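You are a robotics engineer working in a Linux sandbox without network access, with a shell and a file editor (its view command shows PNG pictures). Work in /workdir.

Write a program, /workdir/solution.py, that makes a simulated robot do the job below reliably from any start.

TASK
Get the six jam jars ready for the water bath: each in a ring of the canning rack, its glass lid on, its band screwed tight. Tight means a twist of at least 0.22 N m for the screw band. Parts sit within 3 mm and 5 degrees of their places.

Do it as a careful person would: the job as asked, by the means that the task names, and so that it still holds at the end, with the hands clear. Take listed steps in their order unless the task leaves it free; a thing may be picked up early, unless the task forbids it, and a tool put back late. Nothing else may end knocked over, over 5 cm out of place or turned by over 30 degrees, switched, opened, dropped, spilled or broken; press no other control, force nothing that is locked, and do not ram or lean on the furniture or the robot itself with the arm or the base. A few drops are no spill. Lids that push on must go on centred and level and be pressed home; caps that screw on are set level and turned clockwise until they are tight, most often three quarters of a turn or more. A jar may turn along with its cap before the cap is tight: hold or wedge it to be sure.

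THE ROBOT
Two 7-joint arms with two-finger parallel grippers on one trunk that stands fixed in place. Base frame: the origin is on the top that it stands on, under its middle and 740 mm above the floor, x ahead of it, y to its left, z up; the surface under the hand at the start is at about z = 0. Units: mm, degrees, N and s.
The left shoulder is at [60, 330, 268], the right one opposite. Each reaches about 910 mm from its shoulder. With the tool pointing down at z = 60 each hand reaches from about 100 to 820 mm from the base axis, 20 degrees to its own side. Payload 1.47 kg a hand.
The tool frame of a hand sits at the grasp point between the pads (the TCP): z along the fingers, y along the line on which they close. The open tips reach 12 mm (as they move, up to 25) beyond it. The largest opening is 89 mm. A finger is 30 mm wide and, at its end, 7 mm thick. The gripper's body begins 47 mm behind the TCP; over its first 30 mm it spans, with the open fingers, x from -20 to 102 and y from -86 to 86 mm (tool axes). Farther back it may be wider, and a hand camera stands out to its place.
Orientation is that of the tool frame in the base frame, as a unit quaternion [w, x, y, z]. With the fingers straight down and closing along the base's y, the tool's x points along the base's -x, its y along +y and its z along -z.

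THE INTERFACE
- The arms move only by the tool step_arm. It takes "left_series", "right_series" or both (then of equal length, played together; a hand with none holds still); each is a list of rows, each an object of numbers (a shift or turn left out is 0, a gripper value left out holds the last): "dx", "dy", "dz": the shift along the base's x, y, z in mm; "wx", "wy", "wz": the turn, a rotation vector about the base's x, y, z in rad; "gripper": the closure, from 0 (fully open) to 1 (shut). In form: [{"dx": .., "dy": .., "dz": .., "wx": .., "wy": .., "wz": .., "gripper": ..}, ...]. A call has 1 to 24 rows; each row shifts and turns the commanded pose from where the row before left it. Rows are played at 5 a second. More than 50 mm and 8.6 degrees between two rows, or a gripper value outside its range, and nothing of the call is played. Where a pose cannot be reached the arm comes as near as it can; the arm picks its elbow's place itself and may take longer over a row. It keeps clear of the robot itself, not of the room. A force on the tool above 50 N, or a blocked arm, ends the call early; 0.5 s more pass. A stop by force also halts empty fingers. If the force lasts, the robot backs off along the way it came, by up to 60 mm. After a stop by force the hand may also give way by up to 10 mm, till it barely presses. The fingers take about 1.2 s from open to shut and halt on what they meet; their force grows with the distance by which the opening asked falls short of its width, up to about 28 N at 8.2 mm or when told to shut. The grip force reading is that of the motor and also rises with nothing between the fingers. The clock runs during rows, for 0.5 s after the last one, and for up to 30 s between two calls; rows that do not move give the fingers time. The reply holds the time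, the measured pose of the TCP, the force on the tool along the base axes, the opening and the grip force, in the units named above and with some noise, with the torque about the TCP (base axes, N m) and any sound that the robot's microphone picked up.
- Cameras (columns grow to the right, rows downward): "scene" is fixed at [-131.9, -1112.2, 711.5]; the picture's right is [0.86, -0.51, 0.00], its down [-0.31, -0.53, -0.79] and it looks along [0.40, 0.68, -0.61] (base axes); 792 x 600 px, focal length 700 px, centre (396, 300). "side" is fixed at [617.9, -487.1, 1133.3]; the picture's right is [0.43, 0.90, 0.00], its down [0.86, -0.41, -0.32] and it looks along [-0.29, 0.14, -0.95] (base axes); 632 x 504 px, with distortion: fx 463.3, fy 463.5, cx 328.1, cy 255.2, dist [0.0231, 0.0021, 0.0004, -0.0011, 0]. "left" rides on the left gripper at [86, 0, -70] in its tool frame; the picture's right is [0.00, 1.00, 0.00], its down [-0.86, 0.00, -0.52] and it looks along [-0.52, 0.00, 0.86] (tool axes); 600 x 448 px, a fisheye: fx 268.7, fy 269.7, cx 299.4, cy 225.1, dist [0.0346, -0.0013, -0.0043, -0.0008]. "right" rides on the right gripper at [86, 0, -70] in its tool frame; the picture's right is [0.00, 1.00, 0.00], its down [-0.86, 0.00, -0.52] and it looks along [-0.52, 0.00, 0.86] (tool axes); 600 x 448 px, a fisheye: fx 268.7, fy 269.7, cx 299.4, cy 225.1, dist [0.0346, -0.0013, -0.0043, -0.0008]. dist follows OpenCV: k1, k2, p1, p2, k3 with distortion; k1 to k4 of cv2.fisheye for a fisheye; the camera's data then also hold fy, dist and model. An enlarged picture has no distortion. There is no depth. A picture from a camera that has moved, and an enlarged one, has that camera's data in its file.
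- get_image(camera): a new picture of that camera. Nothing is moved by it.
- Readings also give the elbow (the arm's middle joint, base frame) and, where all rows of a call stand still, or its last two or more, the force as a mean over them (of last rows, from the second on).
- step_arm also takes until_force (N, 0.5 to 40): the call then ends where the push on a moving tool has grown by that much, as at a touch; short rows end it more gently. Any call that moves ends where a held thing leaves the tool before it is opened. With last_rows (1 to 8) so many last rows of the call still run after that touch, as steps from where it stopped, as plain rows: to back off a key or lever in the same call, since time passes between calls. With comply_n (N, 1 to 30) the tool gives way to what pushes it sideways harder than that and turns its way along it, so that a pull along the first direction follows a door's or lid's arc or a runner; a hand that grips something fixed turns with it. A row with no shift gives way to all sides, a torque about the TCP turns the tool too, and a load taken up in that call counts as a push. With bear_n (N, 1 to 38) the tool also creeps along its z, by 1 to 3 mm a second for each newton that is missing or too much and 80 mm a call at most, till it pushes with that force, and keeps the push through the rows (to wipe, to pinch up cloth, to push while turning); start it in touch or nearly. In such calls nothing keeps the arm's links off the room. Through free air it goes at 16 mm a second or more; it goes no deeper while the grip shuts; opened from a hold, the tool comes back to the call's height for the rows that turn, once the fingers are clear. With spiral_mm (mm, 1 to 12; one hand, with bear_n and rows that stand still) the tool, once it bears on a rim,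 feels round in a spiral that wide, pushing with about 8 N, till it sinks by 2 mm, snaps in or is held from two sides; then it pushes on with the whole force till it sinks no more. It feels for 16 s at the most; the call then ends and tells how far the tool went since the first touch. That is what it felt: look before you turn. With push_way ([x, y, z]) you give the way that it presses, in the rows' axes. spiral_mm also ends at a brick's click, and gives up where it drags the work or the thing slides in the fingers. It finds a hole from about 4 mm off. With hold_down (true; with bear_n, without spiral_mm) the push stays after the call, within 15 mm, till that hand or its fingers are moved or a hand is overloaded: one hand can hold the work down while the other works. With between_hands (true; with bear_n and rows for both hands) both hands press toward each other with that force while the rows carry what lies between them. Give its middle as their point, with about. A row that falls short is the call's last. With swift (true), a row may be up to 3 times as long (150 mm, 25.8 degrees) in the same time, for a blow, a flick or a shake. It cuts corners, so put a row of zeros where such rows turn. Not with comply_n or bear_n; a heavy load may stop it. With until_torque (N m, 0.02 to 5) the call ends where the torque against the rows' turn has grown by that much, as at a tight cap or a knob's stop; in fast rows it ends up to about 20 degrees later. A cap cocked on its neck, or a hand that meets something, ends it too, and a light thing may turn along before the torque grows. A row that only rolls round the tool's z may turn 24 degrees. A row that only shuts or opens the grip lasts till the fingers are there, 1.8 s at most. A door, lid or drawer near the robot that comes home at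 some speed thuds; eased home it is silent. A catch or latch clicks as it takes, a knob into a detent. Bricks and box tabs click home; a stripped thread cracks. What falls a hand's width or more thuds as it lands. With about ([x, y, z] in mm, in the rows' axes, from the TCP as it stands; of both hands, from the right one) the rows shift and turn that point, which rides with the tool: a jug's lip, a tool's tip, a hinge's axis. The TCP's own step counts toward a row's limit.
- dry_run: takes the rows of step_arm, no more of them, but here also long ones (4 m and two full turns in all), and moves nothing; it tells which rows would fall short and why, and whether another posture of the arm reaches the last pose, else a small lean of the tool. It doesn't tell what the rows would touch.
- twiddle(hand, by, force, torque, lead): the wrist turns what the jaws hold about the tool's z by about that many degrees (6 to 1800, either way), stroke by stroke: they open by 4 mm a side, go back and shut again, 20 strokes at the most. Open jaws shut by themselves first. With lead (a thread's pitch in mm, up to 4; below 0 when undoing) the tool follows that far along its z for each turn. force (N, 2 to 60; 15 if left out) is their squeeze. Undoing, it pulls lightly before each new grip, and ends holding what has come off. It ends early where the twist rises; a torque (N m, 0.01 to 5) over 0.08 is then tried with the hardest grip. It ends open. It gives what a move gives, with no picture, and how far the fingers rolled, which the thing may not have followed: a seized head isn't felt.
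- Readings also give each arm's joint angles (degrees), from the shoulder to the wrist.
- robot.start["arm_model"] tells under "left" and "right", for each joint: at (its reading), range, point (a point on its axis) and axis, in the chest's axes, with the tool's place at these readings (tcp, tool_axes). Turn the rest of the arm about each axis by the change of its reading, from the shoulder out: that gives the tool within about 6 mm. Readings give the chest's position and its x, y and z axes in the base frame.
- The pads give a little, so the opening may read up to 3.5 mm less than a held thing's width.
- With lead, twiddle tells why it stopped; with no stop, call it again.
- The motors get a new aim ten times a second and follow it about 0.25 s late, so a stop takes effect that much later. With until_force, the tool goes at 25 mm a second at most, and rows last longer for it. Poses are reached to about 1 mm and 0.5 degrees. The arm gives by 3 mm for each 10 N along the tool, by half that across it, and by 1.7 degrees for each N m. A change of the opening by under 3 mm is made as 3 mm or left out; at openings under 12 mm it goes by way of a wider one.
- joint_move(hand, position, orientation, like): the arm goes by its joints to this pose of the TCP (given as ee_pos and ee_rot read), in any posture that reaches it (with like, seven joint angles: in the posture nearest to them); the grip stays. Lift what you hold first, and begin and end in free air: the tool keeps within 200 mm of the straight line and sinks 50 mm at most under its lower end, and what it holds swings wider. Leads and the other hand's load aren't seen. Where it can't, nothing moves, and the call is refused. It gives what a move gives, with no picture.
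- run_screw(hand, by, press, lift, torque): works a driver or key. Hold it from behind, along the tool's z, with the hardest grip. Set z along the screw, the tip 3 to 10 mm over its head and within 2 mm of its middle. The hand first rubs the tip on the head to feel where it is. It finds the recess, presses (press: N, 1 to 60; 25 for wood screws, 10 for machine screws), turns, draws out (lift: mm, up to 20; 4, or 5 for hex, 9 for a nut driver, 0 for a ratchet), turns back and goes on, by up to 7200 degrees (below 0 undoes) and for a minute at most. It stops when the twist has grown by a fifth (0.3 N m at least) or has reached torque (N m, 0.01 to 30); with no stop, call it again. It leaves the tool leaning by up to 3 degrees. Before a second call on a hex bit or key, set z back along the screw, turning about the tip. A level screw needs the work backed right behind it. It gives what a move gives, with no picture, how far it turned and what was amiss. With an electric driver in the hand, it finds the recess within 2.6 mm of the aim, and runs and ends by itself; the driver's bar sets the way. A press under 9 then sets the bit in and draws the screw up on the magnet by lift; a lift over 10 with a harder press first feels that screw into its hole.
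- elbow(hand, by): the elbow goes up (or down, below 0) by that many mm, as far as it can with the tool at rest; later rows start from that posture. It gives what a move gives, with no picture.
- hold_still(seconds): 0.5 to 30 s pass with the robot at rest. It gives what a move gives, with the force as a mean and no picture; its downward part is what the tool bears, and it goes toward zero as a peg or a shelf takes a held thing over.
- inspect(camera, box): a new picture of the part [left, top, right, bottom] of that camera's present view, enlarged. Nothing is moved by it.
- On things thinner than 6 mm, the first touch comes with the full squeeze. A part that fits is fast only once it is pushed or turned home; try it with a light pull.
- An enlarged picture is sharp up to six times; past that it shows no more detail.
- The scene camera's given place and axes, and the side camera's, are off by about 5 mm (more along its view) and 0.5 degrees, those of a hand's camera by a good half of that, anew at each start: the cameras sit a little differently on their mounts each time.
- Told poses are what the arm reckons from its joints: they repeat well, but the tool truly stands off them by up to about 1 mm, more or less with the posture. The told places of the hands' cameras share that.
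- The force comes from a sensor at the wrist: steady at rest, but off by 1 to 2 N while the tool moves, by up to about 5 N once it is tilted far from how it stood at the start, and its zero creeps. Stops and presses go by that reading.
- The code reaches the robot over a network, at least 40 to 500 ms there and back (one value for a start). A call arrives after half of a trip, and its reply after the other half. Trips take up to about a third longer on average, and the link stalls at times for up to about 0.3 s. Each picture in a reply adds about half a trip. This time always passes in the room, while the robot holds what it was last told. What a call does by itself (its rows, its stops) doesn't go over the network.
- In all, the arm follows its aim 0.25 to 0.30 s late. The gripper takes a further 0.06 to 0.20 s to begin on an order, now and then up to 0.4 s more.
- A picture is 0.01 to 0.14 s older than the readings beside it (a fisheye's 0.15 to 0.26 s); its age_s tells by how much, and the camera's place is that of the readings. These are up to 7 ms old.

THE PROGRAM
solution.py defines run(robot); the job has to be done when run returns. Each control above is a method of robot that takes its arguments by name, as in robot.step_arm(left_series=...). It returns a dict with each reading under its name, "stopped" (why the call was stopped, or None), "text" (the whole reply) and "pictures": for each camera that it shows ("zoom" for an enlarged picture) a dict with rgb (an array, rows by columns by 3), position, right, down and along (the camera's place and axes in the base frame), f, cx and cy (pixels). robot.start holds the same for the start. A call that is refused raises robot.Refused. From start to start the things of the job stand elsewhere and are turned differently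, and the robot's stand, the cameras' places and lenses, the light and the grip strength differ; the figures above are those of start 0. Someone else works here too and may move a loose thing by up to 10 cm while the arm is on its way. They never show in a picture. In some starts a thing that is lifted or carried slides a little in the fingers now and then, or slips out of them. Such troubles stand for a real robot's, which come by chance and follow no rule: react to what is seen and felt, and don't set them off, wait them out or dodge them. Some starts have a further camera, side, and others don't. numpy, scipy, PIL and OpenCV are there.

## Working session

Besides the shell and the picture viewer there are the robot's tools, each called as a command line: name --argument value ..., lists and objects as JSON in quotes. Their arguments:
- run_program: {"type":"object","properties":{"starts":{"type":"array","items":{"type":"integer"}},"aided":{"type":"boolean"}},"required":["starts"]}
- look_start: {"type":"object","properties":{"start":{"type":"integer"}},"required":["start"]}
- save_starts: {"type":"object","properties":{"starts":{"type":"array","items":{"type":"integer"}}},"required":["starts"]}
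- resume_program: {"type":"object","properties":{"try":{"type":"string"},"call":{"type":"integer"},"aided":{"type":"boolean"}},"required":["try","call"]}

Start 0 reads:
clock: 0.0
left_ee_pos: [461.6, -36.7, 248.0]
left_ee_rot: [0.0, -0.001, 1.0, -0.001]
left_ft_force: [0.0, 0.0, 0.0]
left_moment: [0.0, 0.0, 0.0]
left_width: 88.8
left_finger_force: 0.0
left_joint angles: [37.2, 13.6, 5.9, 96.6, -1.4, 69.8, -136.5]
left_elbow: [152.1, 253.1, 541.2]
right_ee_pos: [315.8, -489.1, 267.2]
right_ee_rot: [0.0, -0.001, 1.0, 0.0]
right_ft_force: [0.0, 0.0, 0.0]
right_moment: [0.0, 0.0, 0.0]
right_width: 88.8
right_finger_force: 0.1
right_joint angles: [-52.4, -36.7, 16.3, 141.5, 10.1, 74.3, 138.0]
right_elbow: [-10.1, -214.1, 532.9]
chest position: [-0.0, -0.2, 268.0]
chest axes: [[1.0, 0.0004, 0.0], [-0.0004, 1.0, 0.0], [0.0, 0.0, 1.0]]
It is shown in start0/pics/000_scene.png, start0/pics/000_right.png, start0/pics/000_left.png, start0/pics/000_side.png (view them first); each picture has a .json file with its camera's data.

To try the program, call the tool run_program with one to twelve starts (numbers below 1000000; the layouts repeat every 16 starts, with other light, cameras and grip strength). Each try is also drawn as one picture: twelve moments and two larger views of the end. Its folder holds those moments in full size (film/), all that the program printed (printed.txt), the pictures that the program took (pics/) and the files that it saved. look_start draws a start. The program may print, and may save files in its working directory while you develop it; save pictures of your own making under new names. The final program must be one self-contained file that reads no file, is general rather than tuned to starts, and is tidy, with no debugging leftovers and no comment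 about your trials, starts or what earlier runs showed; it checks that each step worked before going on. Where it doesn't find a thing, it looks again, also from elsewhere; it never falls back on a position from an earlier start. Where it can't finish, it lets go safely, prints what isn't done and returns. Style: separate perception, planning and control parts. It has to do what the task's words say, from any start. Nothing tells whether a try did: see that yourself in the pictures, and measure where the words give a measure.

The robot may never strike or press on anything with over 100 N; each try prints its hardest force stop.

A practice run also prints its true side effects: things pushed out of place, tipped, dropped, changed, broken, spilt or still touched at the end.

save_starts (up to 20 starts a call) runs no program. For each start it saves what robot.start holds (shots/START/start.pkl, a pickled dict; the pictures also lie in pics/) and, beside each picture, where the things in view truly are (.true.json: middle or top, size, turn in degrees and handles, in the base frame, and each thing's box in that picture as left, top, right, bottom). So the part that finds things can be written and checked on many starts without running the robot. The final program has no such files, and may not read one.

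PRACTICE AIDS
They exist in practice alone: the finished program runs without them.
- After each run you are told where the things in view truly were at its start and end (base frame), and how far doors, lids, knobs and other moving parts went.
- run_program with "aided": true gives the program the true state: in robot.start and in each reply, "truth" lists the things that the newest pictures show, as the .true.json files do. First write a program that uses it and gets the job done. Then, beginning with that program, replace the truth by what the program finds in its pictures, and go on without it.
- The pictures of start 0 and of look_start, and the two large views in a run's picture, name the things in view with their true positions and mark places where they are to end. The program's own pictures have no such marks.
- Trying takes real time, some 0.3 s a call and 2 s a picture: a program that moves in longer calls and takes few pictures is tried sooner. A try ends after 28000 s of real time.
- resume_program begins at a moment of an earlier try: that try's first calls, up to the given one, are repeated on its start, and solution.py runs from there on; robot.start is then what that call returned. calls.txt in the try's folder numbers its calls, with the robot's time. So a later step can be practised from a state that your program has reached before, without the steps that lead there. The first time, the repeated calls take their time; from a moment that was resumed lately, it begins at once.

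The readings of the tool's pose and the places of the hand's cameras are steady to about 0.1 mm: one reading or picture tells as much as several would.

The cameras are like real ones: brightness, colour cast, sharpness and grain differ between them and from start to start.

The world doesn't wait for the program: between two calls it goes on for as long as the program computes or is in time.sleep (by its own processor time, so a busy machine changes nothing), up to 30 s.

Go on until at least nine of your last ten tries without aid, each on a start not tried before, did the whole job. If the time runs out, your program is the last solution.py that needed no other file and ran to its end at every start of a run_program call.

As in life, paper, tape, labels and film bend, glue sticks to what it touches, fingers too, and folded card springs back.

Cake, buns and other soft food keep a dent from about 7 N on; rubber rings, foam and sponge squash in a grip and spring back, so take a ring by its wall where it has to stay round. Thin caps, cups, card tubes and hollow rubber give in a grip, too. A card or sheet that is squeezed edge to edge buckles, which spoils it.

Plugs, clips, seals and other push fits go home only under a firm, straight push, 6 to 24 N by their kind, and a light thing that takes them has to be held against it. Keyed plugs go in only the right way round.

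```bash
cd /workdir; ls -laR . | head -50; cat start0/pics/*.json; nproc; free -g; python3 -c "import cv2, scipy, numpy; print(cv2.__version__, scipy.__version__, numpy.__version__)"; python3 --version
```

```text
.:
total 16
drwxr-xr-x  4 agent agent 4096 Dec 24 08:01 .
drwxr-xr-x 22 root  root  4096 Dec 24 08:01 ..
drwxr-xr-x  2 agent agent 4096 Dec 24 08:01 pics
drwxr-xr-x  3 agent agent 4096 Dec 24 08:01 start0

./pics:
total 8
drwxr-xr-x 2 agent agent 4096 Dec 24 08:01 .
drwxr-xr-x 4 agent agent 4096 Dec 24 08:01 ..

./start0:
total 12
drwxr-xr-x 3 agent agent 4096 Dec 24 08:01 .
drwxr-xr-x 4 agent agent 4096 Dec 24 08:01 ..
drwxr-xr-x 2 agent agent 4096 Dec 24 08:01 pics

./start0/pics:
total 2052
drwxr-xr-x 2 agent agent   4096 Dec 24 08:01 .
drwxr-xr-x 3 agent agent   4096 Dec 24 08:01 ..
-rw-r--r-- 1 agent agent    268 Jan  1  1970 000_left.json
-rw-r--r-- 1 agent agent 432011 Jan  1  1970 000_left.png
-rw-r--r-- 1 agent agent    273 Jan  1  1970 000_right.json
-rw-r--r-- 1 agent agent 456239 Jan  1  1970 000_right.png
-rw-r--r-- 1 agent agent    198 Jan  1  1970 000_scene.json
-rw-r--r-- 1 agent agent 736430 Jan  1  1970 000_scene.png
-rw-r--r-- 1 agent agent    273 Jan  1  1970 000_side.json
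-rw-r--r-- 1 agent agent 442795 Jan  1  1970 000_side.png
{"position": [374.6, -37.6, 319.1], "right": [-0.0021, 1.0, -0.0013], "down": [0.8551, 0.0025, 0.5185], "along": [0.5185, 0.0, -0.8551], "f": 268.7, "cx": 299.4, "cy": 225.1, "fy": 269.7, "dist": [0.0346, -0.0013, -0.0043, -0.0008], "model": "fisheye", "age_s": 0.183}{"position": [228.2, -490.4, 337.3], "right": [-0.0006, 1.0, -0.0005], "down": [0.8549, 0.0007, 0.5186], "along": [0.5186, -0.0001, -0.8549], "f": 268.7, "cx": 299.4, "cy": 225.1, "fy": 269.7, "dist": [0.0346, -0.0013, -0.0043, -0.0008], "model": "fisheye", "age_s": 0.202}{"position": [-131.9, -1112.2, 711.5], "right": [0.8626, -0.5059, 0.0], "down": [-0.3104, -0.5292, -0.7897], "along": [0.3995, 0.6812, -0.6135], "f": 700.1, "cx": 396.0, "cy": 300.0, "age_s": 0.105}{"position": [617.9, -487.1, 1133.3], "right": [0.4289, 0.9034, 0.0], "down": [0.8566, -0.4067, -0.3174], "along": [-0.2867, 0.1361, -0.9483], "f": 463.3, "cx": 328.1, "cy": 255.2, "fy": 463.5, "dist": [0.0231, 0.0021, 0.0004, -0.0011, 0], "model": "radial", "age_s": 0.11}2
               total        used        free      shared  buff/cache   available
Mem:               3           0           3           0           0           3
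Swap:              0           0           0
4.12.0 1.16.1 2.3.5
Python 3.13.15
```

View /workdir/start0/pics/000_scene.png

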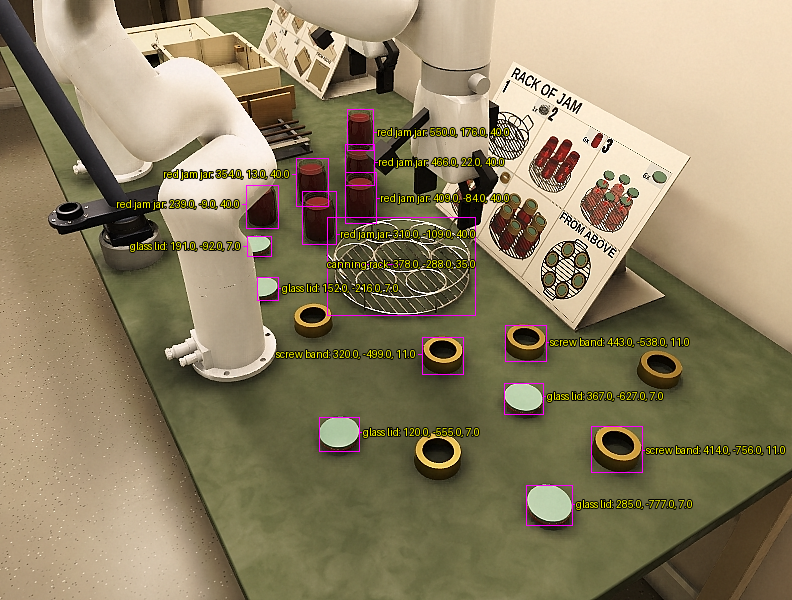

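View /workdir/start0/pics/000_side.png

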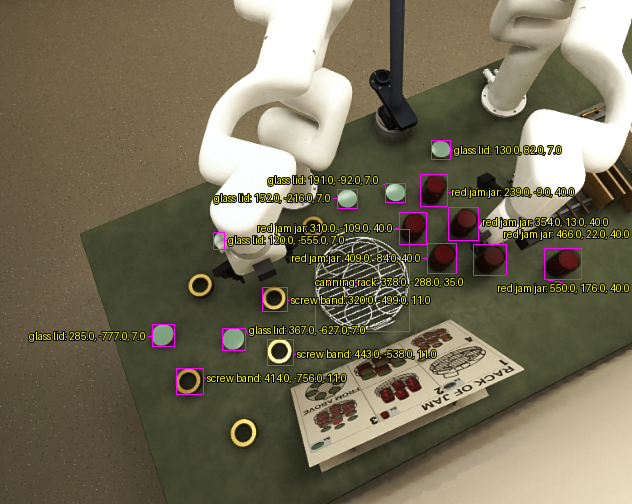

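View /workdir/start0/pics/000_left.png

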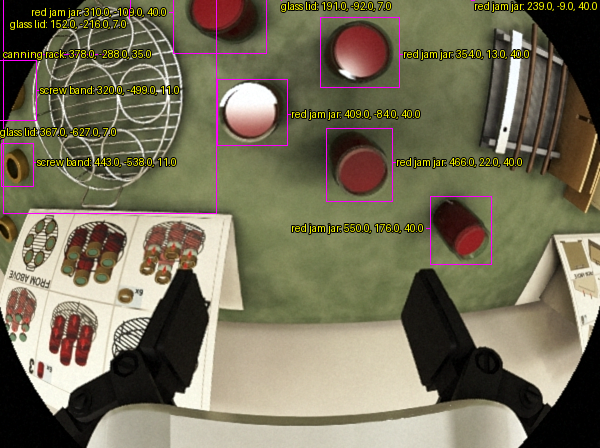

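View /workdir/start0/pics/000_right.png

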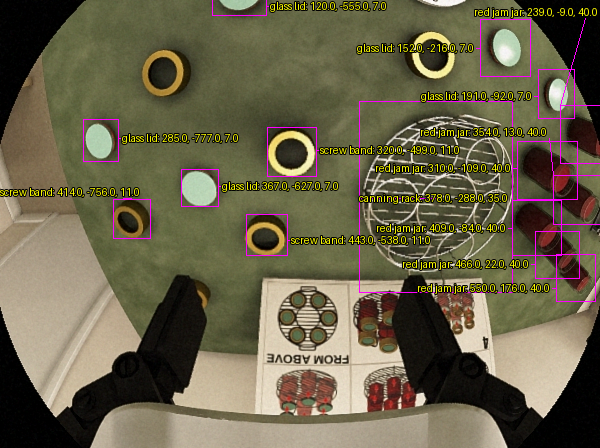

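save_starts --starts '[0,1,2,3,4,5,6,7,8,9,10,11,12,13,14,15,16,17,18,19]'

```text
shots/0: start.pkl, pics/000_scene.true.json, pics/000_right.true.json, pics/000_left.true.json, pics/000_side.true.json
shots/1: start.pkl, pics/000_scene.true.json, pics/000_right.true.json, pics/000_left.true.json, pics/000_side.true.json
shots/2: start.pkl, pics/000_scene.true.json, pics/000_right.true.json, pics/000_left.true.json, pics/000_side.true.json
shots/3: start.pkl, pics/000_scene.true.json, pics/000_right.true.json, pics/000_left.true.json, pics/000_side.true.json
shots/4: start.pkl, pics/000_scene.true.json, pics/000_right.true.json, pics/000_left.true.json, pics/000_side.true.json
shots/5: start.pkl, pics/000_scene.true.json, pics/000_right.true.json, pics/000_left.true.json, pics/000_side.true.json
shots/6: start.pkl, pics/000_scene.true.json, pics/000_right.true.json, pics/000_left.true.json, pics/000_side.true.json
shots/7: start.pkl, pics/000_scene.true.json, pics/000_right.true.json, pics/000_left.true.json, pics/000_side.true.json
shots/8: start.pkl, pics/000_scene.true.json, pics/000_right.true.json, pics/000_left.true.json, pics/000_side.true.json
shots/9: start.pkl, pics/000_scene.true.json, pics/000_right.true.json, pics/000_left.true.json, pics/000_side.true.json
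shots/10: start.pkl, pics/000_scene.true.json, pics/000_right.true.json, pics/000_left.true.json, pics/000_side.true.json
shots/11: start.pkl, pics/000_scene.true.json, pics/000_right.true.json, pics/000_left.true.json, pics/000_side.true.json
shots/12: start.pkl, pics/000_scene.true.json, pics/000_right.true.json, pics/000_left.true.json, pics/000_side.true.json
shots/13: start.pkl, pics/000_scene.true.json, pics/000_right.true.json, pics/000_left.true.json, pics/000_side.true.json
shots/14: start.pkl, pics/000_scene.true.json, pics/000_right.true.json, pics/000_left.true.json, pics/000_side.true.json
shots/15: start.pkl, pics/000_scene.true.json, pics/000_right.true.json, pics/000_left.true.json, pics/000_side.true.json
shots/16: start.pkl, pics/000_scene.true.json, pics/000_right.true.json, pics/000_left.true.json, pics/000_side.true.json
shots/17: start.pkl, pics/000_scene.true.json, pics/000_right.true.json, pics/000_left.true.json, pics/000_side.true.json
shots/18: start.pkl, pics/000_scene.true.json, pics/000_right.true.json, pics/000_left.true.json, pics/000_side.true.json
shots/19: start.pkl, pics/000_scene.true.json, pics/000_right.true.json, pics/000_left.true.json, pics/000_side.true.json
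```

```bash
cd /workdir; ls -R shots/0; cat shots/0/pics/000_side.true.json; python3 -c "
import pickle
d=pickle.load(open('shots/0/start.pkl','rb'))
for k,v in d.items():
    if k=='pictures':
        for c,p in v.items(): print(c,{a:(b if a!='rgb' else b.shape) for a,b in p.items()})
    else: print(k,':',v)
"
```

```text
shots/0:
pics
start.pkl

shots/0/pics:
000_left.json
000_left.png
000_left.true.json
000_right.json
000_right.png
000_right.true.json
000_scene.json
000_scene.png
000_scene.true.json
000_side.json
000_side.png
000_side.true.json
{"time_s": 0.0, "things": [{"name": "canning rack", "centre": [378.0, -288.0, 35.0], "size": [231.0, 253.0, 69.0], "yaw": -93.0, "tilt": 0, "foot_top_z": [0.0, 69.0], "box": [315, 229, 409, 331]}, {"name": "red jam jar", "centre": [310.0, -109.0, 40.0], "size": [58.0, 58.0, 80.0], "yaw": 25.0, "tilt": 0, "foot_top_z": [0.0, 80.0], "box": [399, 212, 426, 244]}, {"name": "glass lid", "centre": [152.0, -216.0, 7.0], "size": [52.0, 52.0, 13.0], "yaw": -87.0, "tilt": 0, "foot_top_z": [0.0, 13.0], "box": [337, 189, 357, 208]}, {"name": "red jam jar", "centre": [354.0, 13.0, 40.0], "size": [58.0, 58.0, 80.0], "yaw": -98.0, "tilt": 0, "foot_top_z": [0.0, 80.0], "box": [448, 207, 478, 240]}, {"name": "glass lid", "centre": [191.0, -92.0, 7.0], "size": [52.0, 52.0, 13.0], "yaw": -73.0, "tilt": 0, "foot_top_z": [0.0, 13.0], "box": [385, 183, 405, 202]}, {"name": "red jam jar", "centre": [239.0, -9.0, 40.0], "size": [58.0, 58.0, 80.0], "yaw": 96.0, "tilt": 0, "foot_top_z": [0.0, 80.0], "box": [420, 174, 447, 206]}, {"name": "glass lid", "centre": [130.0, 82.0, 7.0], "size": [52.0, 52.0, 13.0], "yaw": 176.0, "tilt": 0, "foot_top_z": [0.0, 13.0], "box": [431, 140, 450, 159]}, {"name": "red jam jar", "centre": [550.0, 176.0, 40.0], "size":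 [58.0, 58.0, 80.0], "yaw": -116.0, "tilt": 0, "foot_top_z": [0.0, 80.0], "box": [544, 248, 581, 279]}, {"name": "glass lid", "centre": [120.0, -555.0, 7.0], "size": [52.0, 52.0, 13.0], "yaw": 11.0, "tilt": 0, "foot_top_z": [0.0, 13.0], "box": [213, 232, 224, 249]}, {"name": "red jam jar", "centre": [409.0, -84.0, 40.0], "size": [58.0, 58.0, 80.0], "yaw": -123.0, "tilt": 0, "foot_top_z": [0.0, 80.0], "box": [427, 243, 456, 273]}, {"name": "glass lid", "centre": [367.0, -627.0, 7.0], "size": [52.0, 52.0, 13.0], "yaw": -66.0, "tilt": 0, "foot_top_z": [0.0, 13.0], "box": [222, 328, 245, 350]}, {"name": "red jam jar", "centre": [466.0, 22.0, 40.0], "size": [58.0, 58.0, 80.0], "yaw": -97.0, "tilt": 0, "foot_top_z": [0.0, 80.0], "box": [473, 244, 506, 275]}, {"name": "glass lid", "centre": [285.0, -777.0, 7.0], "size": [52.0, 52.0, 13.0], "yaw": -48.0, "tilt": 0, "foot_top_z": [0.0, 13.0], "box": [152, 324, 174, 346]}, {"name": "screw band", "centre": [320.0, -499.0, 11.0], "size": [59.0, 58.0, 22.0], "yaw": 174.0, "tilt": 0, "foot_top_z": [0.0, 22.0], "box": [262, 287, 287, 311]}, {"name": "screw band", "centre": [443.0, -538.0, 11.0], "size": [59.0, 58.0, 22.0], "yaw": -178.0, "tilt": 0, "foot_top_z": [0.0, 22.0], "box": [267, 339, 293, 365]}, {"name": "screw band", "centre": [414.0, -756.0, 11.0], "size": [59.0, 58.0, 22.0], "yaw": -170.0, "tilt": 0, "foot_top_z": [0.0, 22.0], "box": [176, 368, 203, 394]}]}stopped : None
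text : clock: 0.0
left_ee_pos: [461.6, -36.7, 248.0]
left_ee_rot: [0.0, -0.001, 1.0, -0.001]
left_ft_force: [0.0, 0.0, 0.0]
left_moment: [0.0, 0.0, 0.0]
left_width: 88.8
left_finger_force: 0.0
left_joint angles: [37.2, 13.6, 5.9, 96.6, -1.4, 69.8, -136.5]
left_elbow: [152.1, 253.1, 541.2]
right_ee_pos: [315.8, -489.1, 267.2]
right_ee_rot: [0.0, -0.001, 1.0, 0.0]
right_ft_force: [0.0, 0.0, 0.0]
right_moment: [0.0, 0.0, 0.0]
right_width: 88.8
right_finger_force: 0.1
right_joint angles: [-52.4, -36.7, 16.3, 141.5, 10.1, 74.3, 138.0]
right_elbow: [-10.1, -214.1, 532.9]
chest position: [-0.0, -0.2, 268.0]
chest axes: [[1.0, 0.0004, 0.0], [-0.0004, 1.0, 0.0], [0.0, 0.0, 1.0]]
clock : 0.0
left_ee_pos : [461.6, -36.7, 248.0]
left_ee_rot : [0.0, -0.001, 1.0, -0.001]
left_ft_force : [0.0, 0.0, 0.0]
left_moment : [0.0, 0.0, 0.0]
left_width : 88.8
left_finger_force : 0.0
left_joint angles : [37.2, 13.6, 5.9, 96.6, -1.4, 69.8, -136.5]
left_elbow : [152.1, 253.1, 541.2]
right_ee_pos : [315.8, -489.1, 267.2]
right_ee_rot : [0.0, -0.001, 1.0, 0.0]
right_ft_force : [0.0, 0.0, 0.0]
right_moment : [0.0, 0.0, 0.0]
right_width : 88.8
right_finger_force : 0.1
right_joint angles : [-52.4, -36.7, 16.3, 141.5, 10.1, 74.3, 138.0]
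right_elbow : [-10.1, -214.1, 532.9]
chest position : [-0.0, -0.2, 268.0]
chest axes : [[1.0, 0.0004, 0.0], [-0.0004, 1.0, 0.0], [0.0, 0.0, 1.0]]
scene {'position': array([ -131.9, -1112.2,   711.5]), 'right': array([ 0.8626, -0.5059,  0.    ]), 'down': array([-0.3104, -0.5292, -0.7897]), 'along': array([ 0.3995,  0.6812, -0.6135]), 'f': 700.1, 'cx': 396.0, 'cy': 300.0, 'age_s': 0.105, 'rgb': (600, 792, 3)}
right {'position': array([ 228.2, -490.4,  337.3]), 'right': array([-6.e-04,  1.e+00, -5.e-04]), 'down': array([8.549e-01, 7.000e-04, 5.186e-01]), 'along': array([ 5.186e-01, -1.000e-04, -8.549e-01]), 'f': 268.7, 'cx': 299.4, 'cy': 225.1, 'fy': 269.7, 'dist': array([ 0.0346, -0.0013, -0.0043, -0.0008]), 'model': 'fisheye', 'age_s': 0.202, 'rgb': (448, 600, 3)}
left {'position': array([374.6, -37.6, 319.1]), 'right': array([-0.0021,  1.    , -0.0013]), 'down': array([0.8551, 0.0025, 0.5185]), 'along': array([ 0.5185,  0.    , -0.8551]), 'f': 268.7, 'cx': 299.4, 'cy': 225.1, 'fy': 269.7, 'dist': array([ 0.0346, -0.0013, -0.0043, -0.0008]), 'model': 'fisheye', 'age_s': 0.183, 'rgb': (448, 600, 3)}
side {'position': array([ 617.9, -487.1, 1133.3]), 'right': array([0.4289, 0.9034, 0.    ]), 'down': array([ 0.8566, -0.4067, -0.3174]), 'along': array([-0.2867,  0.1361, -0.9483]), 'f': 463.3, 'cx': 328.1, 'cy': 255.2, 'fy': 463.5, 'dist': array([ 0.0231,  0.0021,  0.0004, -0.0011,  0.    ]), 'model': 'radial', 'age_s': 0.11, 'rgb': (504, 632, 3)}
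arm_model : {'left': {'at': [37.21, 13.62, 5.86, 96.65, -1.42, 69.78, -136.51], 'range': [[-175.0, 175.0], [-116.0, 118.0], [-175.0, 175.0], [-3.0, 181.0], [-175.0, 175.0], [-95.0, 178.0], [-175.0, 175.0]], 'point': [[60.0, 330.0, 0.0], [60.0, 330.0, 0.0], [114.9, 288.3, 284.8], [152.1, 253.3, 272.5], [406.4, 15.5, 227.0], [406.4, 15.5, 227.0], [461.6, -36.8, 130.1]], 'axis': [[0.0, 0.0, -1.0], [0.6047, 0.7964, 0.0], [-0.1875, 0.1424, -0.9719], [0.6806, 0.7323, -0.024], [-0.6818, 0.645, 0.3451], [0.687, 0.7266, -0.0008], [0.0002, 0.0009, 1.0]], 'slides': [False, False, False, False, False, False, False], 'tcp': [461.6, -37.0, -19.7], 'tool_axes': [[-1.0, -0.0017, 0.0002], [-0.0017, 1.0, -0.0009], [-0.0002, -0.0009, -1.0]]}, 'right': {'at': [-52.45, -36.72, 16.32, 141.49, 10.06, 74.34, 137.99], 'range': [[-175.0, 175.0], [-116.0, 118.0], [-175.0, 175.0], [-3.0, 181.0], [-175.0, 175.0], [-95.0, 178.0], [-175.0, 175.0]], 'point': [[60.0, -330.0, 0.0], [60.0, -330.0, 0.0], [-46.8, -191.1, 234.9], [-10.5, -214.1, 265.0], [259.0, -438.4, 246.1], [259.0, -438.4, 246.1], [315.5, -489.3, 149.1]], 'axis': [[0.0, 0.0, 1.0], [0.7928, 0.6095, 0.0], [-0.3644, 0.4741, 0.8015], [0.6236, 0.7635, -0.168], [0.7158, -0.6441, -0.2699], [0.6689, 0.7433, 0.0002], [0.0002, 0.0001, -1.0]], 'slides': [False, False, False, False, False, False, False], 'tcp': [315.6, -489.3, -0.7], 'tool_axes': [[-1.0, -0.0005, -0.0002], [-0.0005, 1.0, 0.0001], [0.0002, 0.0001, -1.0]]}}
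```

```bash
cd /workdir; mkdir -p dev; cat > dev/lay.py <<'E'
import json,glob,pickle,numpy as np
from PIL import Image
for s in range(20):
    T={}
    for f in glob.glob(f'shots/{s}/pics/*.true.json'):
        for t in json.load(open(f))['things']:
            T[(t['name'],tuple(t['centre']))]=t
    d=pickle.load(open(f'shots/{s}/start.pkl','rb'))
    print('==',s,list(d['pictures']),d['left_ee_pos'],d['right_ee_pos'],d['chest position'],d['arm_model']['left']['point'][0],d['pictures']['scene']['position'], d['pictures'].get('side',{}).get('position'))
    names=sorted(set(k[0] for k in T))
    for n in names:
        L=[t for k,t in T.items() if k[0]==n]
        print('  ',n,len(L),L[0]['size'],L[0]['foot_top_z'],L[0]['yaw'],[tuple(int(x) for x in t['centre'][:2]) for t in L])
E
python3 dev/lay.py
python3 - <<'E'
from PIL import Image
for cam in ['scene','side']:
  for k in range(2):
    M=Image.new('RGB',(2000,760))
    for i in range(8):
        s=k*8+i
        im=Image.open(f'/workdir/shots/{s}/pics/000_{cam}.png').resize((500,380))
        M.paste(im,((i%4)*500,(i//4)*380))
    M.save(f'/workdir/dev/m_{cam}{k}.png')
E
```

```text
== 0 ['scene', 'right', 'left', 'side'] [461.6, -36.7, 248.0] [315.8, -489.1, 267.2] [-0.0, -0.2, 268.0] [60.0, 330.0, 0.0] [ -131.9 -1112.2   711.5] [ 617.9 -487.1 1133.3]
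   canning rack 1 [231.0, 253.0, 69.0] [0.0, 69.0] -93.0 [(378, -288)]
   glass lid 6 [52.0, 52.0, 13.0] [0.0, 13.0] -87.0 [(152, -216), (191, -92), (130, 82), (120, -555), (367, -627), (285, -777)]
   red jam jar 6 [58.0, 58.0, 80.0] [0.0, 80.0] 25.0 [(310, -109), (354, 13), (239, -9), (550, 176), (409, -84), (466, 22)]
   screw band 3 [59.0, 58.0, 22.0] [0.0, 22.0] 174.0 [(320, -499), (443, -538), (414, -756)]
== 1 ['scene', 'right', 'left', 'side'] [462.7, 11.5, 273.8] [413.0, -422.3, 260.1] [-0.1, -0.1, 268.2] [60.0, 330.0, 0.0] [ 316.8 1028.9  975.5] [  27.3   19.8 1172.1]
   canning rack 1 [231.0, 253.0, 69.0] [0.0, 69.0] -83.0 [(375, -87)]
   glass lid 6 [52.0, 52.0, 13.0] [0.0, 13.0] -25.0 [(131, -113), (238, 365), (71, 156), (428, -435), (185, -548), (569, -365)]
   red jam jar 6 [58.0, 58.0, 80.0] [0.0, 80.0] -92.0 [(356, 107), (252, 98), (142, 14), (461, 107), (309, 207), (440, 197)]
   screw band 3 [59.0, 58.0, 22.0] [0.0, 22.0] -139.0 [(236, -434), (185, -271), (288, -558)]
== 2 ['scene', 'right', 'left', 'side'] [373.6, 273.7, 307.2] [388.7, -49.2, 315.8] [-0.1, 0.1, 267.9] [60.0, 330.0, 0.0] [ 608.7 -913.9  974.6] [-174.8   70.5 1105.9]
   canning rack 1 [231.0, 253.0, 69.0] [0.0, 69.0] -90.0 [(355, 110)]
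   glass lid 6 [52.0, 52.0, 13.0] [0.0, 13.0] -88.0 [(256, 279), (215, 382), (126, 475), (420, -178), (506, -278), (145, 44)]
   red jam jar 6 [58.0, 58.0, 80.0] [0.0, 80.0] -100.0 [(355, 309), (345, 413), (374, 545), (472, 335), (151, 180), (492, 467)]
   screw band 3 [59.0, 58.0, 22.0] [0.0, 22.0] -99.0 [(264, -76), (282, -176), (137, -205)]
== 3 ['scene', 'right', 'left', 'side'] [456.5, 227.0, 285.2] [367.1, -135.6, 325.9] [-0.1, 0.1, 268.1] [60.0, 330.0, 0.0] [ 401.4 1167.2  983.6] [ -26.5   43.7 1118.9]
   canning rack 1 [231.0, 253.0, 69.0] [0.0, 69.0] -91.0 [(362, 103)]
   glass lid 6 [52.0, 52.0, 13.0] [0.0, 13.0] 162.0 [(238, 356), (533, 436), (123, 163), (215, -78), (146, -164), (348, -284)]
   red jam jar 6 [58.0, 58.0, 80.0] [0.0, 80.0] 160.0 [(350, 292), (161, 450), (296, 449), (480, 274), (430, 402), (378, 493)]
   screw band 3 [59.0, 58.0, 22.0] [0.0, 22.0] 87.0 [(156, 37), (479, -89), (355, -76)]
== 4 ['scene', 'right', 'left', 'side'] [409.5, 215.7, 269.4] [474.5, -135.9, 288.5] [-0.1, -0.1, 267.9] [60.0, 330.0, 0.0] [ 666.3 -976.1 1542.6] [ -79.7 -121.9 1506.7]
   canning rack 1 [231.0, 253.0, 69.0] [0.0, 69.0] -95.0 [(378, 100)]
   glass lid 6 [52.0, 52.0, 13.0] [0.0, 13.0] 89.0 [(185, 276), (424, 418), (337, 527), (257, -89), (201, -169), (184, -285)]
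   red jam jar 6 [58.0, 58.0, 80.0] [0.0, 80.0] 3.0 [(318, 291), (524, 445), (230, 405), (439, 294), (337, 424), (517, 530)]
   screw band 3 [59.0, 58.0, 22.0] [0.0, 22.0] 38.0 [(399, -166), (174, 28), (291, -280)]
== 5 ['scene', 'right', 'left', 'side'] [386.8, 63.6, 302.4] [417.1, -333.7, 260.0] [0.1, 0.0, 268.0] [60.0, 330.0, 0.0] [-92.9   1.8 787.3] [ 417.1  253.1 1441.9]
   canning rack 1 [231.0, 253.0, 69.0] [0.0, 69.0] -84.0 [(374, 10)]
   glass lid 6 [52.0, 52.0, 13.0] [0.0, 13.0] -32.0 [(206, 406), (209, 235), (356, 418), (150, -112), (235, -213), (358, -421)]
   red jam jar 6 [58.0, 58.0, 80.0] [0.0, 80.0] 165.0 [(167, 6), (127, 149), (354, 312), (381, 214), (456, 341), (577, 335)]
   screw band 3 [59.0, 58.0, 22.0] [0.0, 22.0] -89.0 [(330, -190), (469, -186), (123, -215)]
== 6 ['scene', 'right', 'left', 'side'] [438.5, 150.2, 293.0] [365.0, -142.5, 350.0] [-0.2, 0.1, 268.0] [60.0, 330.0, 0.0] [ 719.7 -757.3 1168.8] [-60.4 974.9 449.5]
   canning rack 1 [231.0, 253.0, 69.0] [0.0, 69.0] 89.0 [(366, 102)]
   glass lid 6 [52.0, 52.0, 13.0] [0.0, 13.0] 67.0 [(124, 174), (258, 344), (184, 510), (303, -166), (140, -250), (413, -352)]
   red jam jar 6 [58.0, 58.0, 80.0] [0.0, 80.0] -5.0 [(343, 290), (377, 515), (346, 425), (426, 348), (512, 330), (609, 383)]
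   screw band 3 [59.0, 58.0, 22.0] [0.0, 22.0] 17.0 [(547, -344), (153, 58), (302, -257)]
== 7 ['scene', 'right', 'left', 'side'] [462.9, -5.1, 280.6] [68.8, -730.4, 320.8] [0.0, -0.0, 267.8] [60.0, 330.0, 0.0] [  538.1 -1080.6   715.9] [ 103.6 -496.  1126.3]
   canning rack 1 [231.0, 253.0, 69.0] [0.0, 69.0] -92.0 [(367, -295)]
   glass lid 6 [52.0, 52.0, 13.0] [0.0, 13.0] -99.0 [(247, -98), (419, -118), (191, 74), (186, -379), (82, -484), (400, -734)]
   red jam jar 6 [58.0, 58.0, 80.0] [0.0, 80.0] -163.0 [(153, -183), (334, -47), (358, 61), (506, -115), (599, -27), (511, 112)]
   screw band 3 [59.0, 58.0, 22.0] [0.0, 22.0] 112.0 [(250, -495), (267, -639), (124, -672)]
== 8 ['scene', 'right', 'left', 'side'] [454.3, -86.8, 288.7] [68.3, -730.4, 288.3] [-0.2, 0.1, 267.9] [60.0, 330.0, 0.0] [  112.1 -1283.7   726.3] [ 408.1 -424.  1149.9]
   canning rack 1 [231.0, 253.0, 69.0] [0.0, 69.0] -90.0 [(357, -481)]
   glass lid 6 [52.0, 52.0, 13.0] [0.0, 13.0] -49.0 [(283, -310), (144, -121), (434, -86), (145, -524), (342, -839), (130, -614)]
   red jam jar 6 [58.0, 58.0, 80.0] [0.0, 80.0] -47.0 [(178, -244), (541, -103), (294, -103), (422, -295), (368, -197), (534, -197)]
   screw band 3 [59.0, 58.0, 22.0] [0.0, 22.0] -110.0 [(326, -655), (428, -754), (60, -766)]
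== 9 ['scene', 'right', 'left', 'side'] [387.1, 252.6, 306.3] [385.5, -67.4, 336.5] [-0.1, -0.0, 268.0] [60.0, 330.0, 0.0] [  62.5 -764.3  695.5] [ -89.7  184.5 1102.9]
   canning rack 1 [231.0, 253.0, 69.0] [0.0, 69.0] -90.0 [(355, 110)]
   glass lid 6 [52.0, 52.0, 13.0] [0.0, 13.0] -153.0 [(149, 50), (386, 429), (233, 305), (174, 155), (454, -107), (392, -383)]
   red jam jar 6 [58.0, 58.0, 80.0] [0.0, 80.0] -99.0 [(332, 298), (261, 484), (372, 512), (446, 272), (600, 487), (474, 359)]
   screw band 3 [59.0, 58.0, 22.0] [0.0, 22.0] -33.0 [(367, -268), (349, -141), (271, -354)]
== 10 ['scene', 'right', 'left', 'side'] [385.3, 69.7, 312.0] [407.4, -219.4, 297.6] [-0.2, 0.0, 268.0] [60.0, 330.0, 0.0] [ 413.1 1131.  1098.2] [ -99.  -416.5 1032.8]
   canning rack 1 [231.0, 253.0, 69.0] [0.0, 69.0] 179.0 [(416, 81)]
   glass lid 6 [52.0, 52.0, 13.0] [0.0, 13.0] -170.0 [(393, 401), (122, 183), (249, 284), (213, -295), (233, 54), (424, -215)]
   red jam jar 6 [58.0, 58.0, 80.0] [0.0, 80.0] 51.0 [(291, 398), (139, 488), (528, 475), (550, 384), (463, 296), (265, 514)]
   screw band 3 [59.0, 58.0, 22.0] [0.0, 22.0] -179.0 [(95, 54), (101, -108), (216, -114)]
== 11 ['scene', 'right', 'left', 'side'] [459.1, 56.1, 342.0] [409.9, -215.1, 292.1] [0.1, -0.0, 267.9] [60.0, 330.0, 0.0] [232.6 763.7 835.6] [ -61.9 -160.8 1126.4]
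   canning rack 1 [231.0, 253.0, 69.0] [0.0, 69.0] -90.0 [(355, 10)]
   glass lid 6 [52.0, 52.0, 13.0] [0.0, 13.0] 117.0 [(173, 44), (266, 201), (521, 443), (202, -165), (202, -277), (292, -182)]
   red jam jar 6 [58.0, 58.0, 80.0] [0.0, 80.0] -71.0 [(449, 198), (336, 301), (159, 460), (294, 421), (520, 339), (376, 410)]
   screw band 3 [59.0, 58.0, 22.0] [0.0, 22.0] 88.0 [(182, -39), (522, -290), (263, -473)]
== 12 ['scene', 'right', 'left', 'side'] [389.3, -42.0, 334.5] [67.7, -730.7, 283.9] [0.1, -0.1, 268.0] [60.0, 330.0, 0.0] [  602.2 -1024.9   739.1] [-158.5 -161.9 1506.1]
   canning rack 1 [231.0, 253.0, 69.0] [0.0, 69.0] -91.0 [(326, -287)]
   glass lid 6 [52.0, 52.0, 13.0] [0.0, 13.0] -69.0 [(196, -113), (92, -22), (209, 5), (95, -197), (121, -431), (88, -657)]
   red jam jar 6 [58.0, 58.0, 80.0] [0.0, 80.0] 140.0 [(334, -108), (305, -8), (497, 65), (448, -87), (345, 143), (398, 1)]
   screw band 3 [59.0, 58.0, 22.0] [0.0, 22.0] -63.0 [(234, -477), (311, -565), (266, -667)]
== 13 ['scene', 'right', 'left', 'side'] [387.2, 58.1, 340.0] [382.8, -259.7, 292.2] [0.1, 0.1, 268.1] [60.0, 330.0, 0.0] [-213.6 -348.8  966.2] [ 495.1  106.5 1506.5]
   canning rack 1 [231.0, 253.0, 69.0] [0.0, 69.0] -90.0 [(355, 110)]
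   glass lid 6 [52.0, 52.0, 13.0] [0.0, 13.0] 56.0 [(150, 231), (261, 277), (388, 550), (140, -253), (154, 109), (284, -333)]
   red jam jar 6 [58.0, 58.0, 80.0] [0.0, 80.0] -3.0 [(134, 468), (391, 362), (413, 466), (486, 305), (537, 490), (291, 386)]
   screw band 3 [59.0, 58.0, 22.0] [0.0, 22.0] -101.0 [(459, -102), (213, -102), (353, -86)]
== 14 ['scene', 'right', 'left', 'side'] [387.3, 462.6, 328.7] [462.5, -6.6, 265.8] [-0.1, 0.1, 268.0] [60.0, 330.0, 0.0] [187.8 996.2 753.4] [ -53.   362.9 1479. ]
   canning rack 1 [231.0, 253.0, 69.0] [0.0, 69.0] 88.0 [(357, 213)]
   glass lid 6 [52.0, 52.0, 13.0] [0.0, 13.0] -158.0 [(256, 384), (388, 489), (276, 624), (120, -175), (478, -92), (249, 34)]
   red jam jar 6 [58.0, 58.0, 80.0] [0.0, 80.0] 63.0 [(149, 432), (504, 435), (366, 615), (395, 390), (298, 489), (534, 613)]
   screw band 3 [59.0, 58.0, 22.0] [0.0, 22.0] 75.0 [(266, -122), (370, -102), (124, 34)]
== 15 ['scene', 'right', 'left', 'side'] [380.1, 93.6, 289.5] [378.6, -266.1, 319.4] [0.0, 0.1, 268.0] [60.0, 330.0, 0.0] [463.9 790.5 832.5] [ -60.4 -267.7 1144.1]
   canning rack 1 [231.0, 253.0, 69.0] [0.0, 69.0] -91.0 [(368, 9)]
   glass lid 6 [52.0, 52.0, 13.0] [0.0, 13.0] -137.0 [(452, 428), (108, 210), (125, -36), (60, -118), (262, -215), (147, -270)]
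   red jam jar 6 [58.0, 58.0, 80.0] [0.0, 80.0] -162.0 [(384, 195), (332, 361), (253, 188), (490, 178), (518, 286), (587, 432)]
   screw band 3 [59.0, 58.0, 22.0] [0.0, 22.0] -91.0 [(348, -174), (365, -283), (186, -403)]
== 16 ['scene', 'right', 'left', 'side'] [390.6, -30.6, 331.0] [68.4, -730.5, 301.2] [-0.1, -0.0, 268.0] [60.0, 330.0, 0.0] [  601.9 -1674.2  1269.2] [  68.9  -16.  1168.4]
   canning rack 1 [231.0, 253.0, 69.0] [0.0, 69.0] -93.0 [(378, -289)]
   glass lid 6 [52.0, 52.0, 13.0] [0.0, 13.0] -87.0 [(152, -216), (191, -92), (130, 82), (120, -555), (367, -627), (284, -777)]
   red jam jar 6 [58.0, 58.0, 80.0] [0.0, 80.0] 25.0 [(310, -109), (354, 13), (239, -9), (550, 176), (409, -84), (466, 21)]
   screw band 3 [59.0, 58.0, 22.0] [0.0, 22.0] 174.0 [(319, -499), (443, -538), (414, -756)]
== 17 ['scene', 'right', 'left', 'side'] [492.9, -15.4, 310.5] [454.6, -395.4, 298.7] [-0.0, -0.0, 267.8] [60.0, 330.0, 0.0] [ 390.6 -955.8 1266.6] [ -36.   114.2 1135.8]
   canning rack 1 [231.0, 253.0, 69.0] [0.0, 69.0] -83.0 [(375, -87)]
   glass lid 6 [52.0, 52.0, 13.0] [0.0, 13.0] -25.0 [(131, -113), (238, 365), (71, 156), (428, -435), (185, -548), (569, -365)]
   red jam jar 6 [58.0, 58.0, 80.0] [0.0, 80.0] -92.0 [(356, 107), (252, 98), (142, 14), (461, 107), (309, 207), (440, 197)]
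   screw band 3 [59.0, 58.0, 22.0] [0.0, 22.0] -139.0 [(236, -434), (185, -271), (288, -558)]
== 18 ['scene', 'right', 'left', 'side'] [472.4, 265.5, 248.9] [388.2, -51.0, 342.9] [0.1, 0.1, 268.2] [60.0, 330.0, 0.0] [ 134.2 -723.   722.1] [ 103.    33.1 1180.6]
   canning rack 1 [231.0, 253.0, 69.0] [0.0, 69.0] -90.0 [(355, 110)]
   glass lid 6 [52.0, 52.0, 13.0] [0.0, 13.0] -88.0 [(256, 279), (215, 382), (126, 475), (420, -178), (506, -278), (145, 44)]
   red jam jar 6 [58.0, 58.0, 80.0] [0.0, 80.0] -100.0 [(355, 309), (345, 413), (374, 545), (472, 335), (151, 180), (492, 467)]
   screw band 3 [59.0, 58.0, 22.0] [0.0, 22.0] -99.0 [(264, -76), (282, -176), (137, -205)]
== 19 ['scene', 'right', 'left', 'side'] [352.5, 170.9, 347.7] [438.0, -149.5, 253.6] [0.1, -0.1, 268.1] [60.0, 330.0, 0.0] [-163.5 -350.4  936.8] [ 436.6  141.7 1153.7]
   canning rack 1 [231.0, 253.0, 69.0] [0.0, 69.0] -91.0 [(362, 103)]
   glass lid 6 [52.0, 52.0, 13.0] [0.0, 13.0] 162.0 [(238, 356), (533, 436), (123, 163), (215, -78), (146, -164), (348, -284)]
   red jam jar 6 [58.0, 58.0, 80.0] [0.0, 80.0] 160.0 [(350, 292), (161, 450), (296, 449), (480, 274), (430, 402), (378, 493)]
   screw band 3 [59.0, 58.0, 22.0] [0.0, 22.0] 87.0 [(156, 37), (479, -89), (355, -76)]
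```

View /workdir/dev/m_scene0.png

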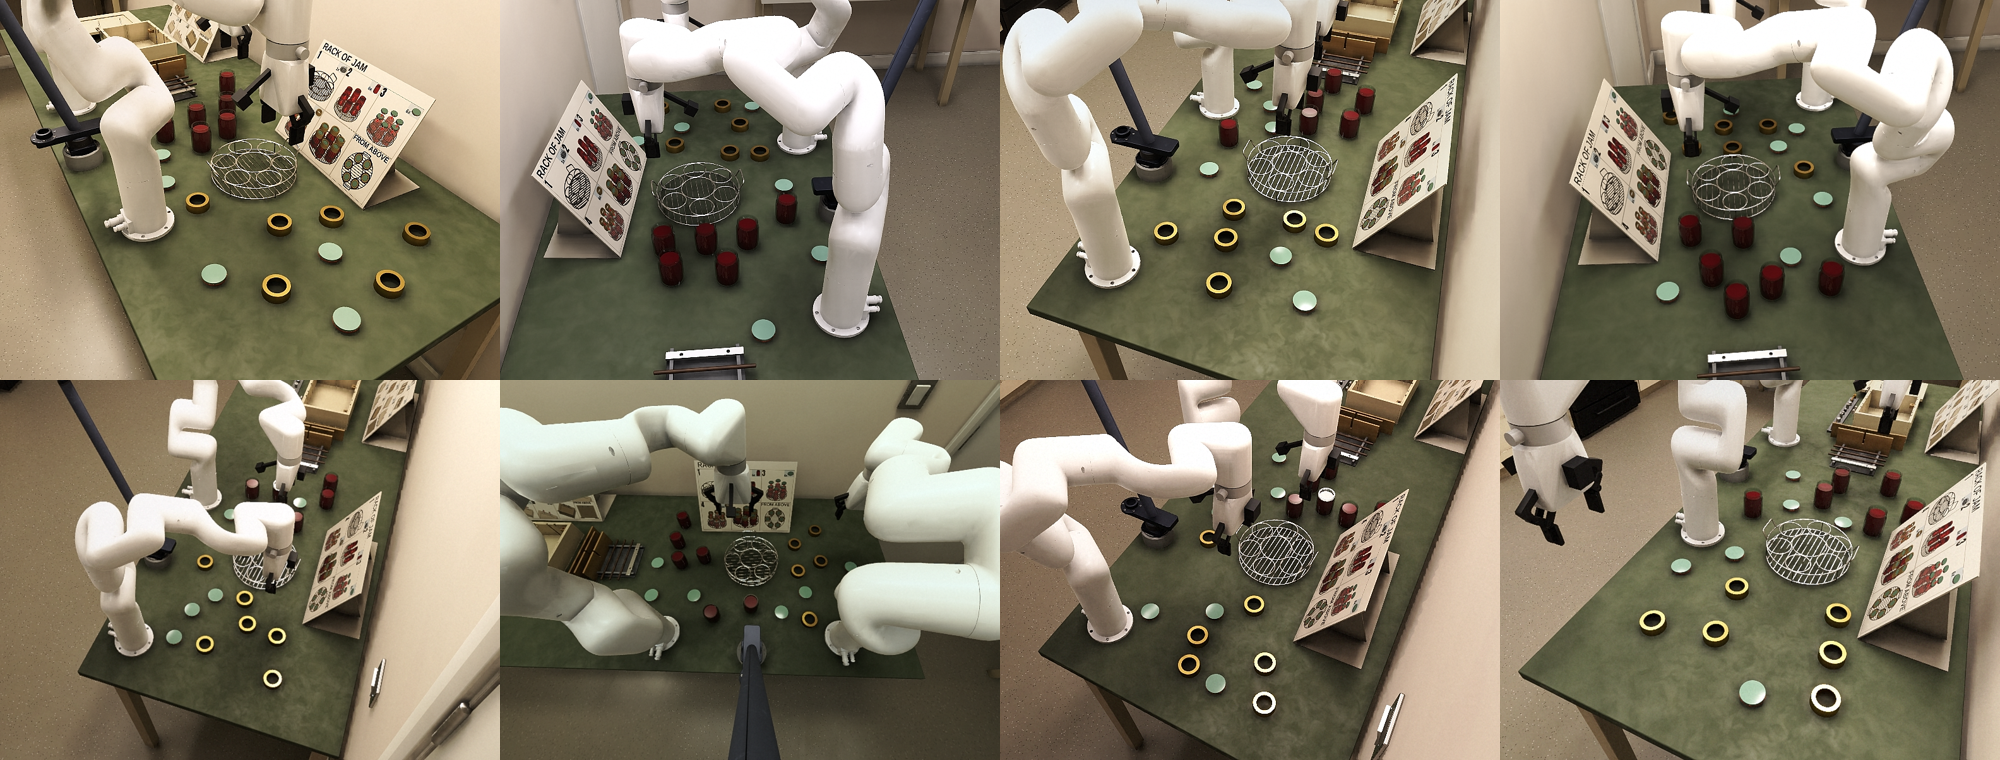

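View /workdir/dev/m_scene1.png

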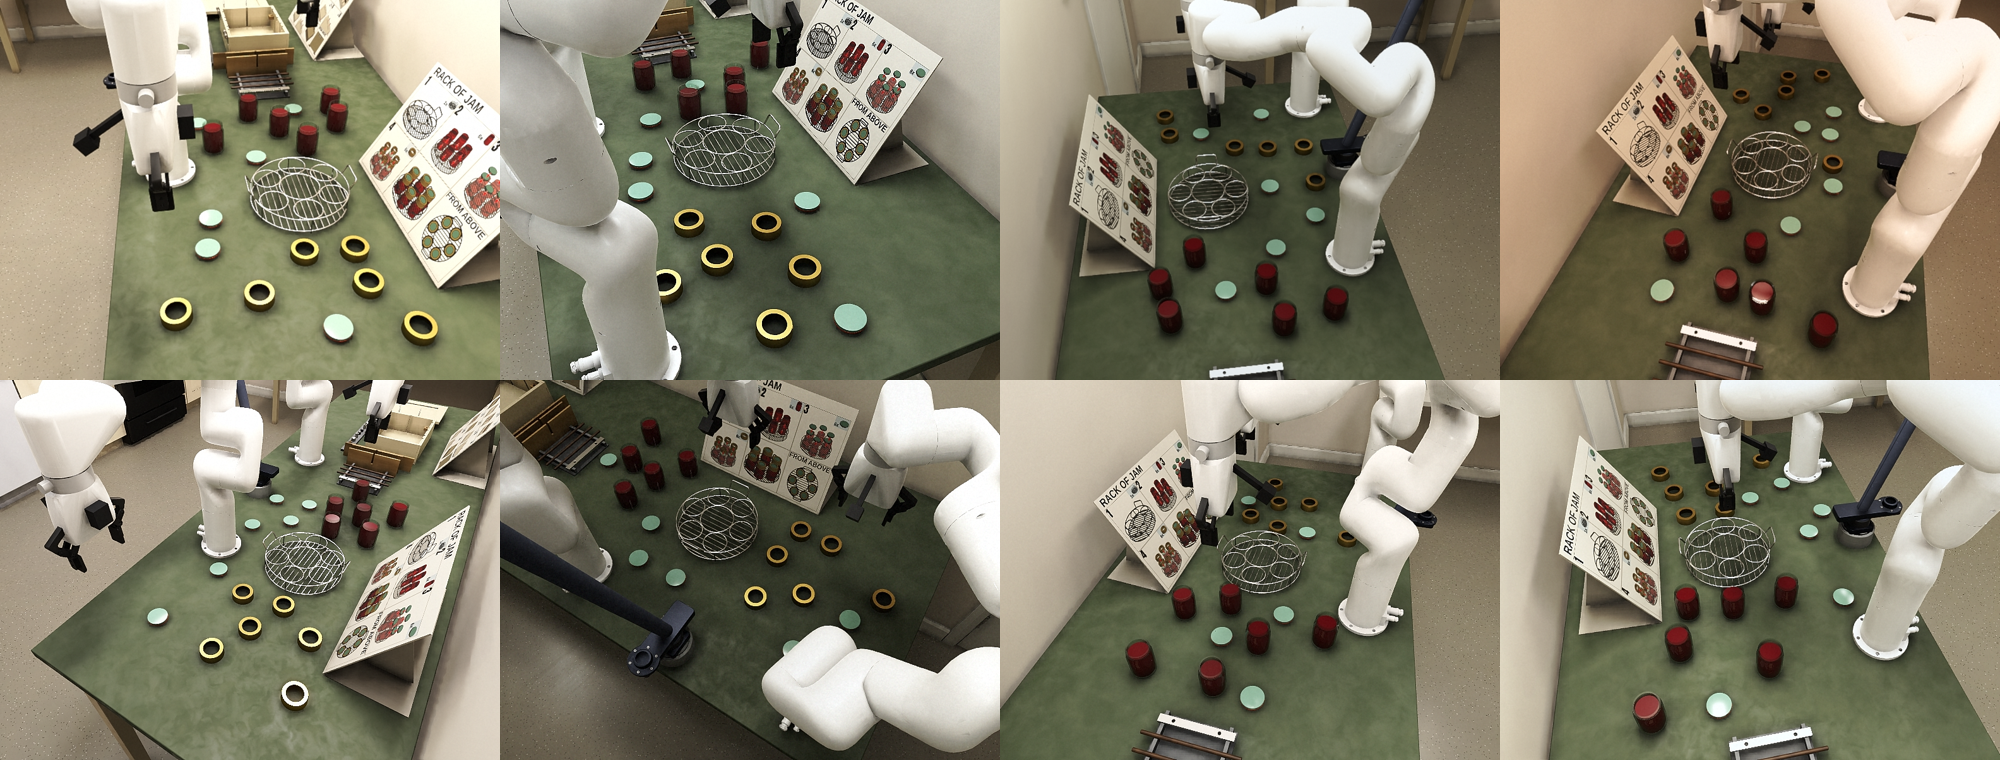

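look_start --start 5

```text
clock: 0.0
left_ee_pos: [386.8, 63.6, 302.4]
left_ee_rot: [-0.001, -0.001, 1.0, 0.0]
left_ft_force: [0.0, 0.0, 0.0]
left_moment: [0.0, 0.0, 0.0]
left_width: 88.7
left_finger_force: 0.0
left_joint angles: [40.0, -11.1, -0.7, 116.5, -0.1, 74.6, -140.6]
left_elbow: [57.0, 334.0, 566.0]
right_ee_pos: [417.1, -333.7, 260.0]
right_ee_rot: [0.0, 0.0, 1.0, 0.0]
right_ft_force: [0.0, 0.0, 0.0]
right_moment: [0.0, 0.0, 0.0]
right_width: 88.7
right_finger_force: 0.0
right_joint angles: [-57.9, -36.1, 46.5, 132.8, 26.2, 75.4, 155.5]
right_elbow: [15.9, -188.0, 525.8]
chest position: [0.1, 0.0, 268.0]
chest axes: [[1.0, 0.0, 0.0], [0.0, 1.0, 0.0], [0.0, 0.0, 1.0]]
head pan, tilt: [1.5, 61.1]
pictures: runs/002_start5/pics/000_scene.png, runs/002_start5/pics/000_right.png, runs/002_start5/pics/000_left.png, runs/002_start5/pics/000_side.png
```

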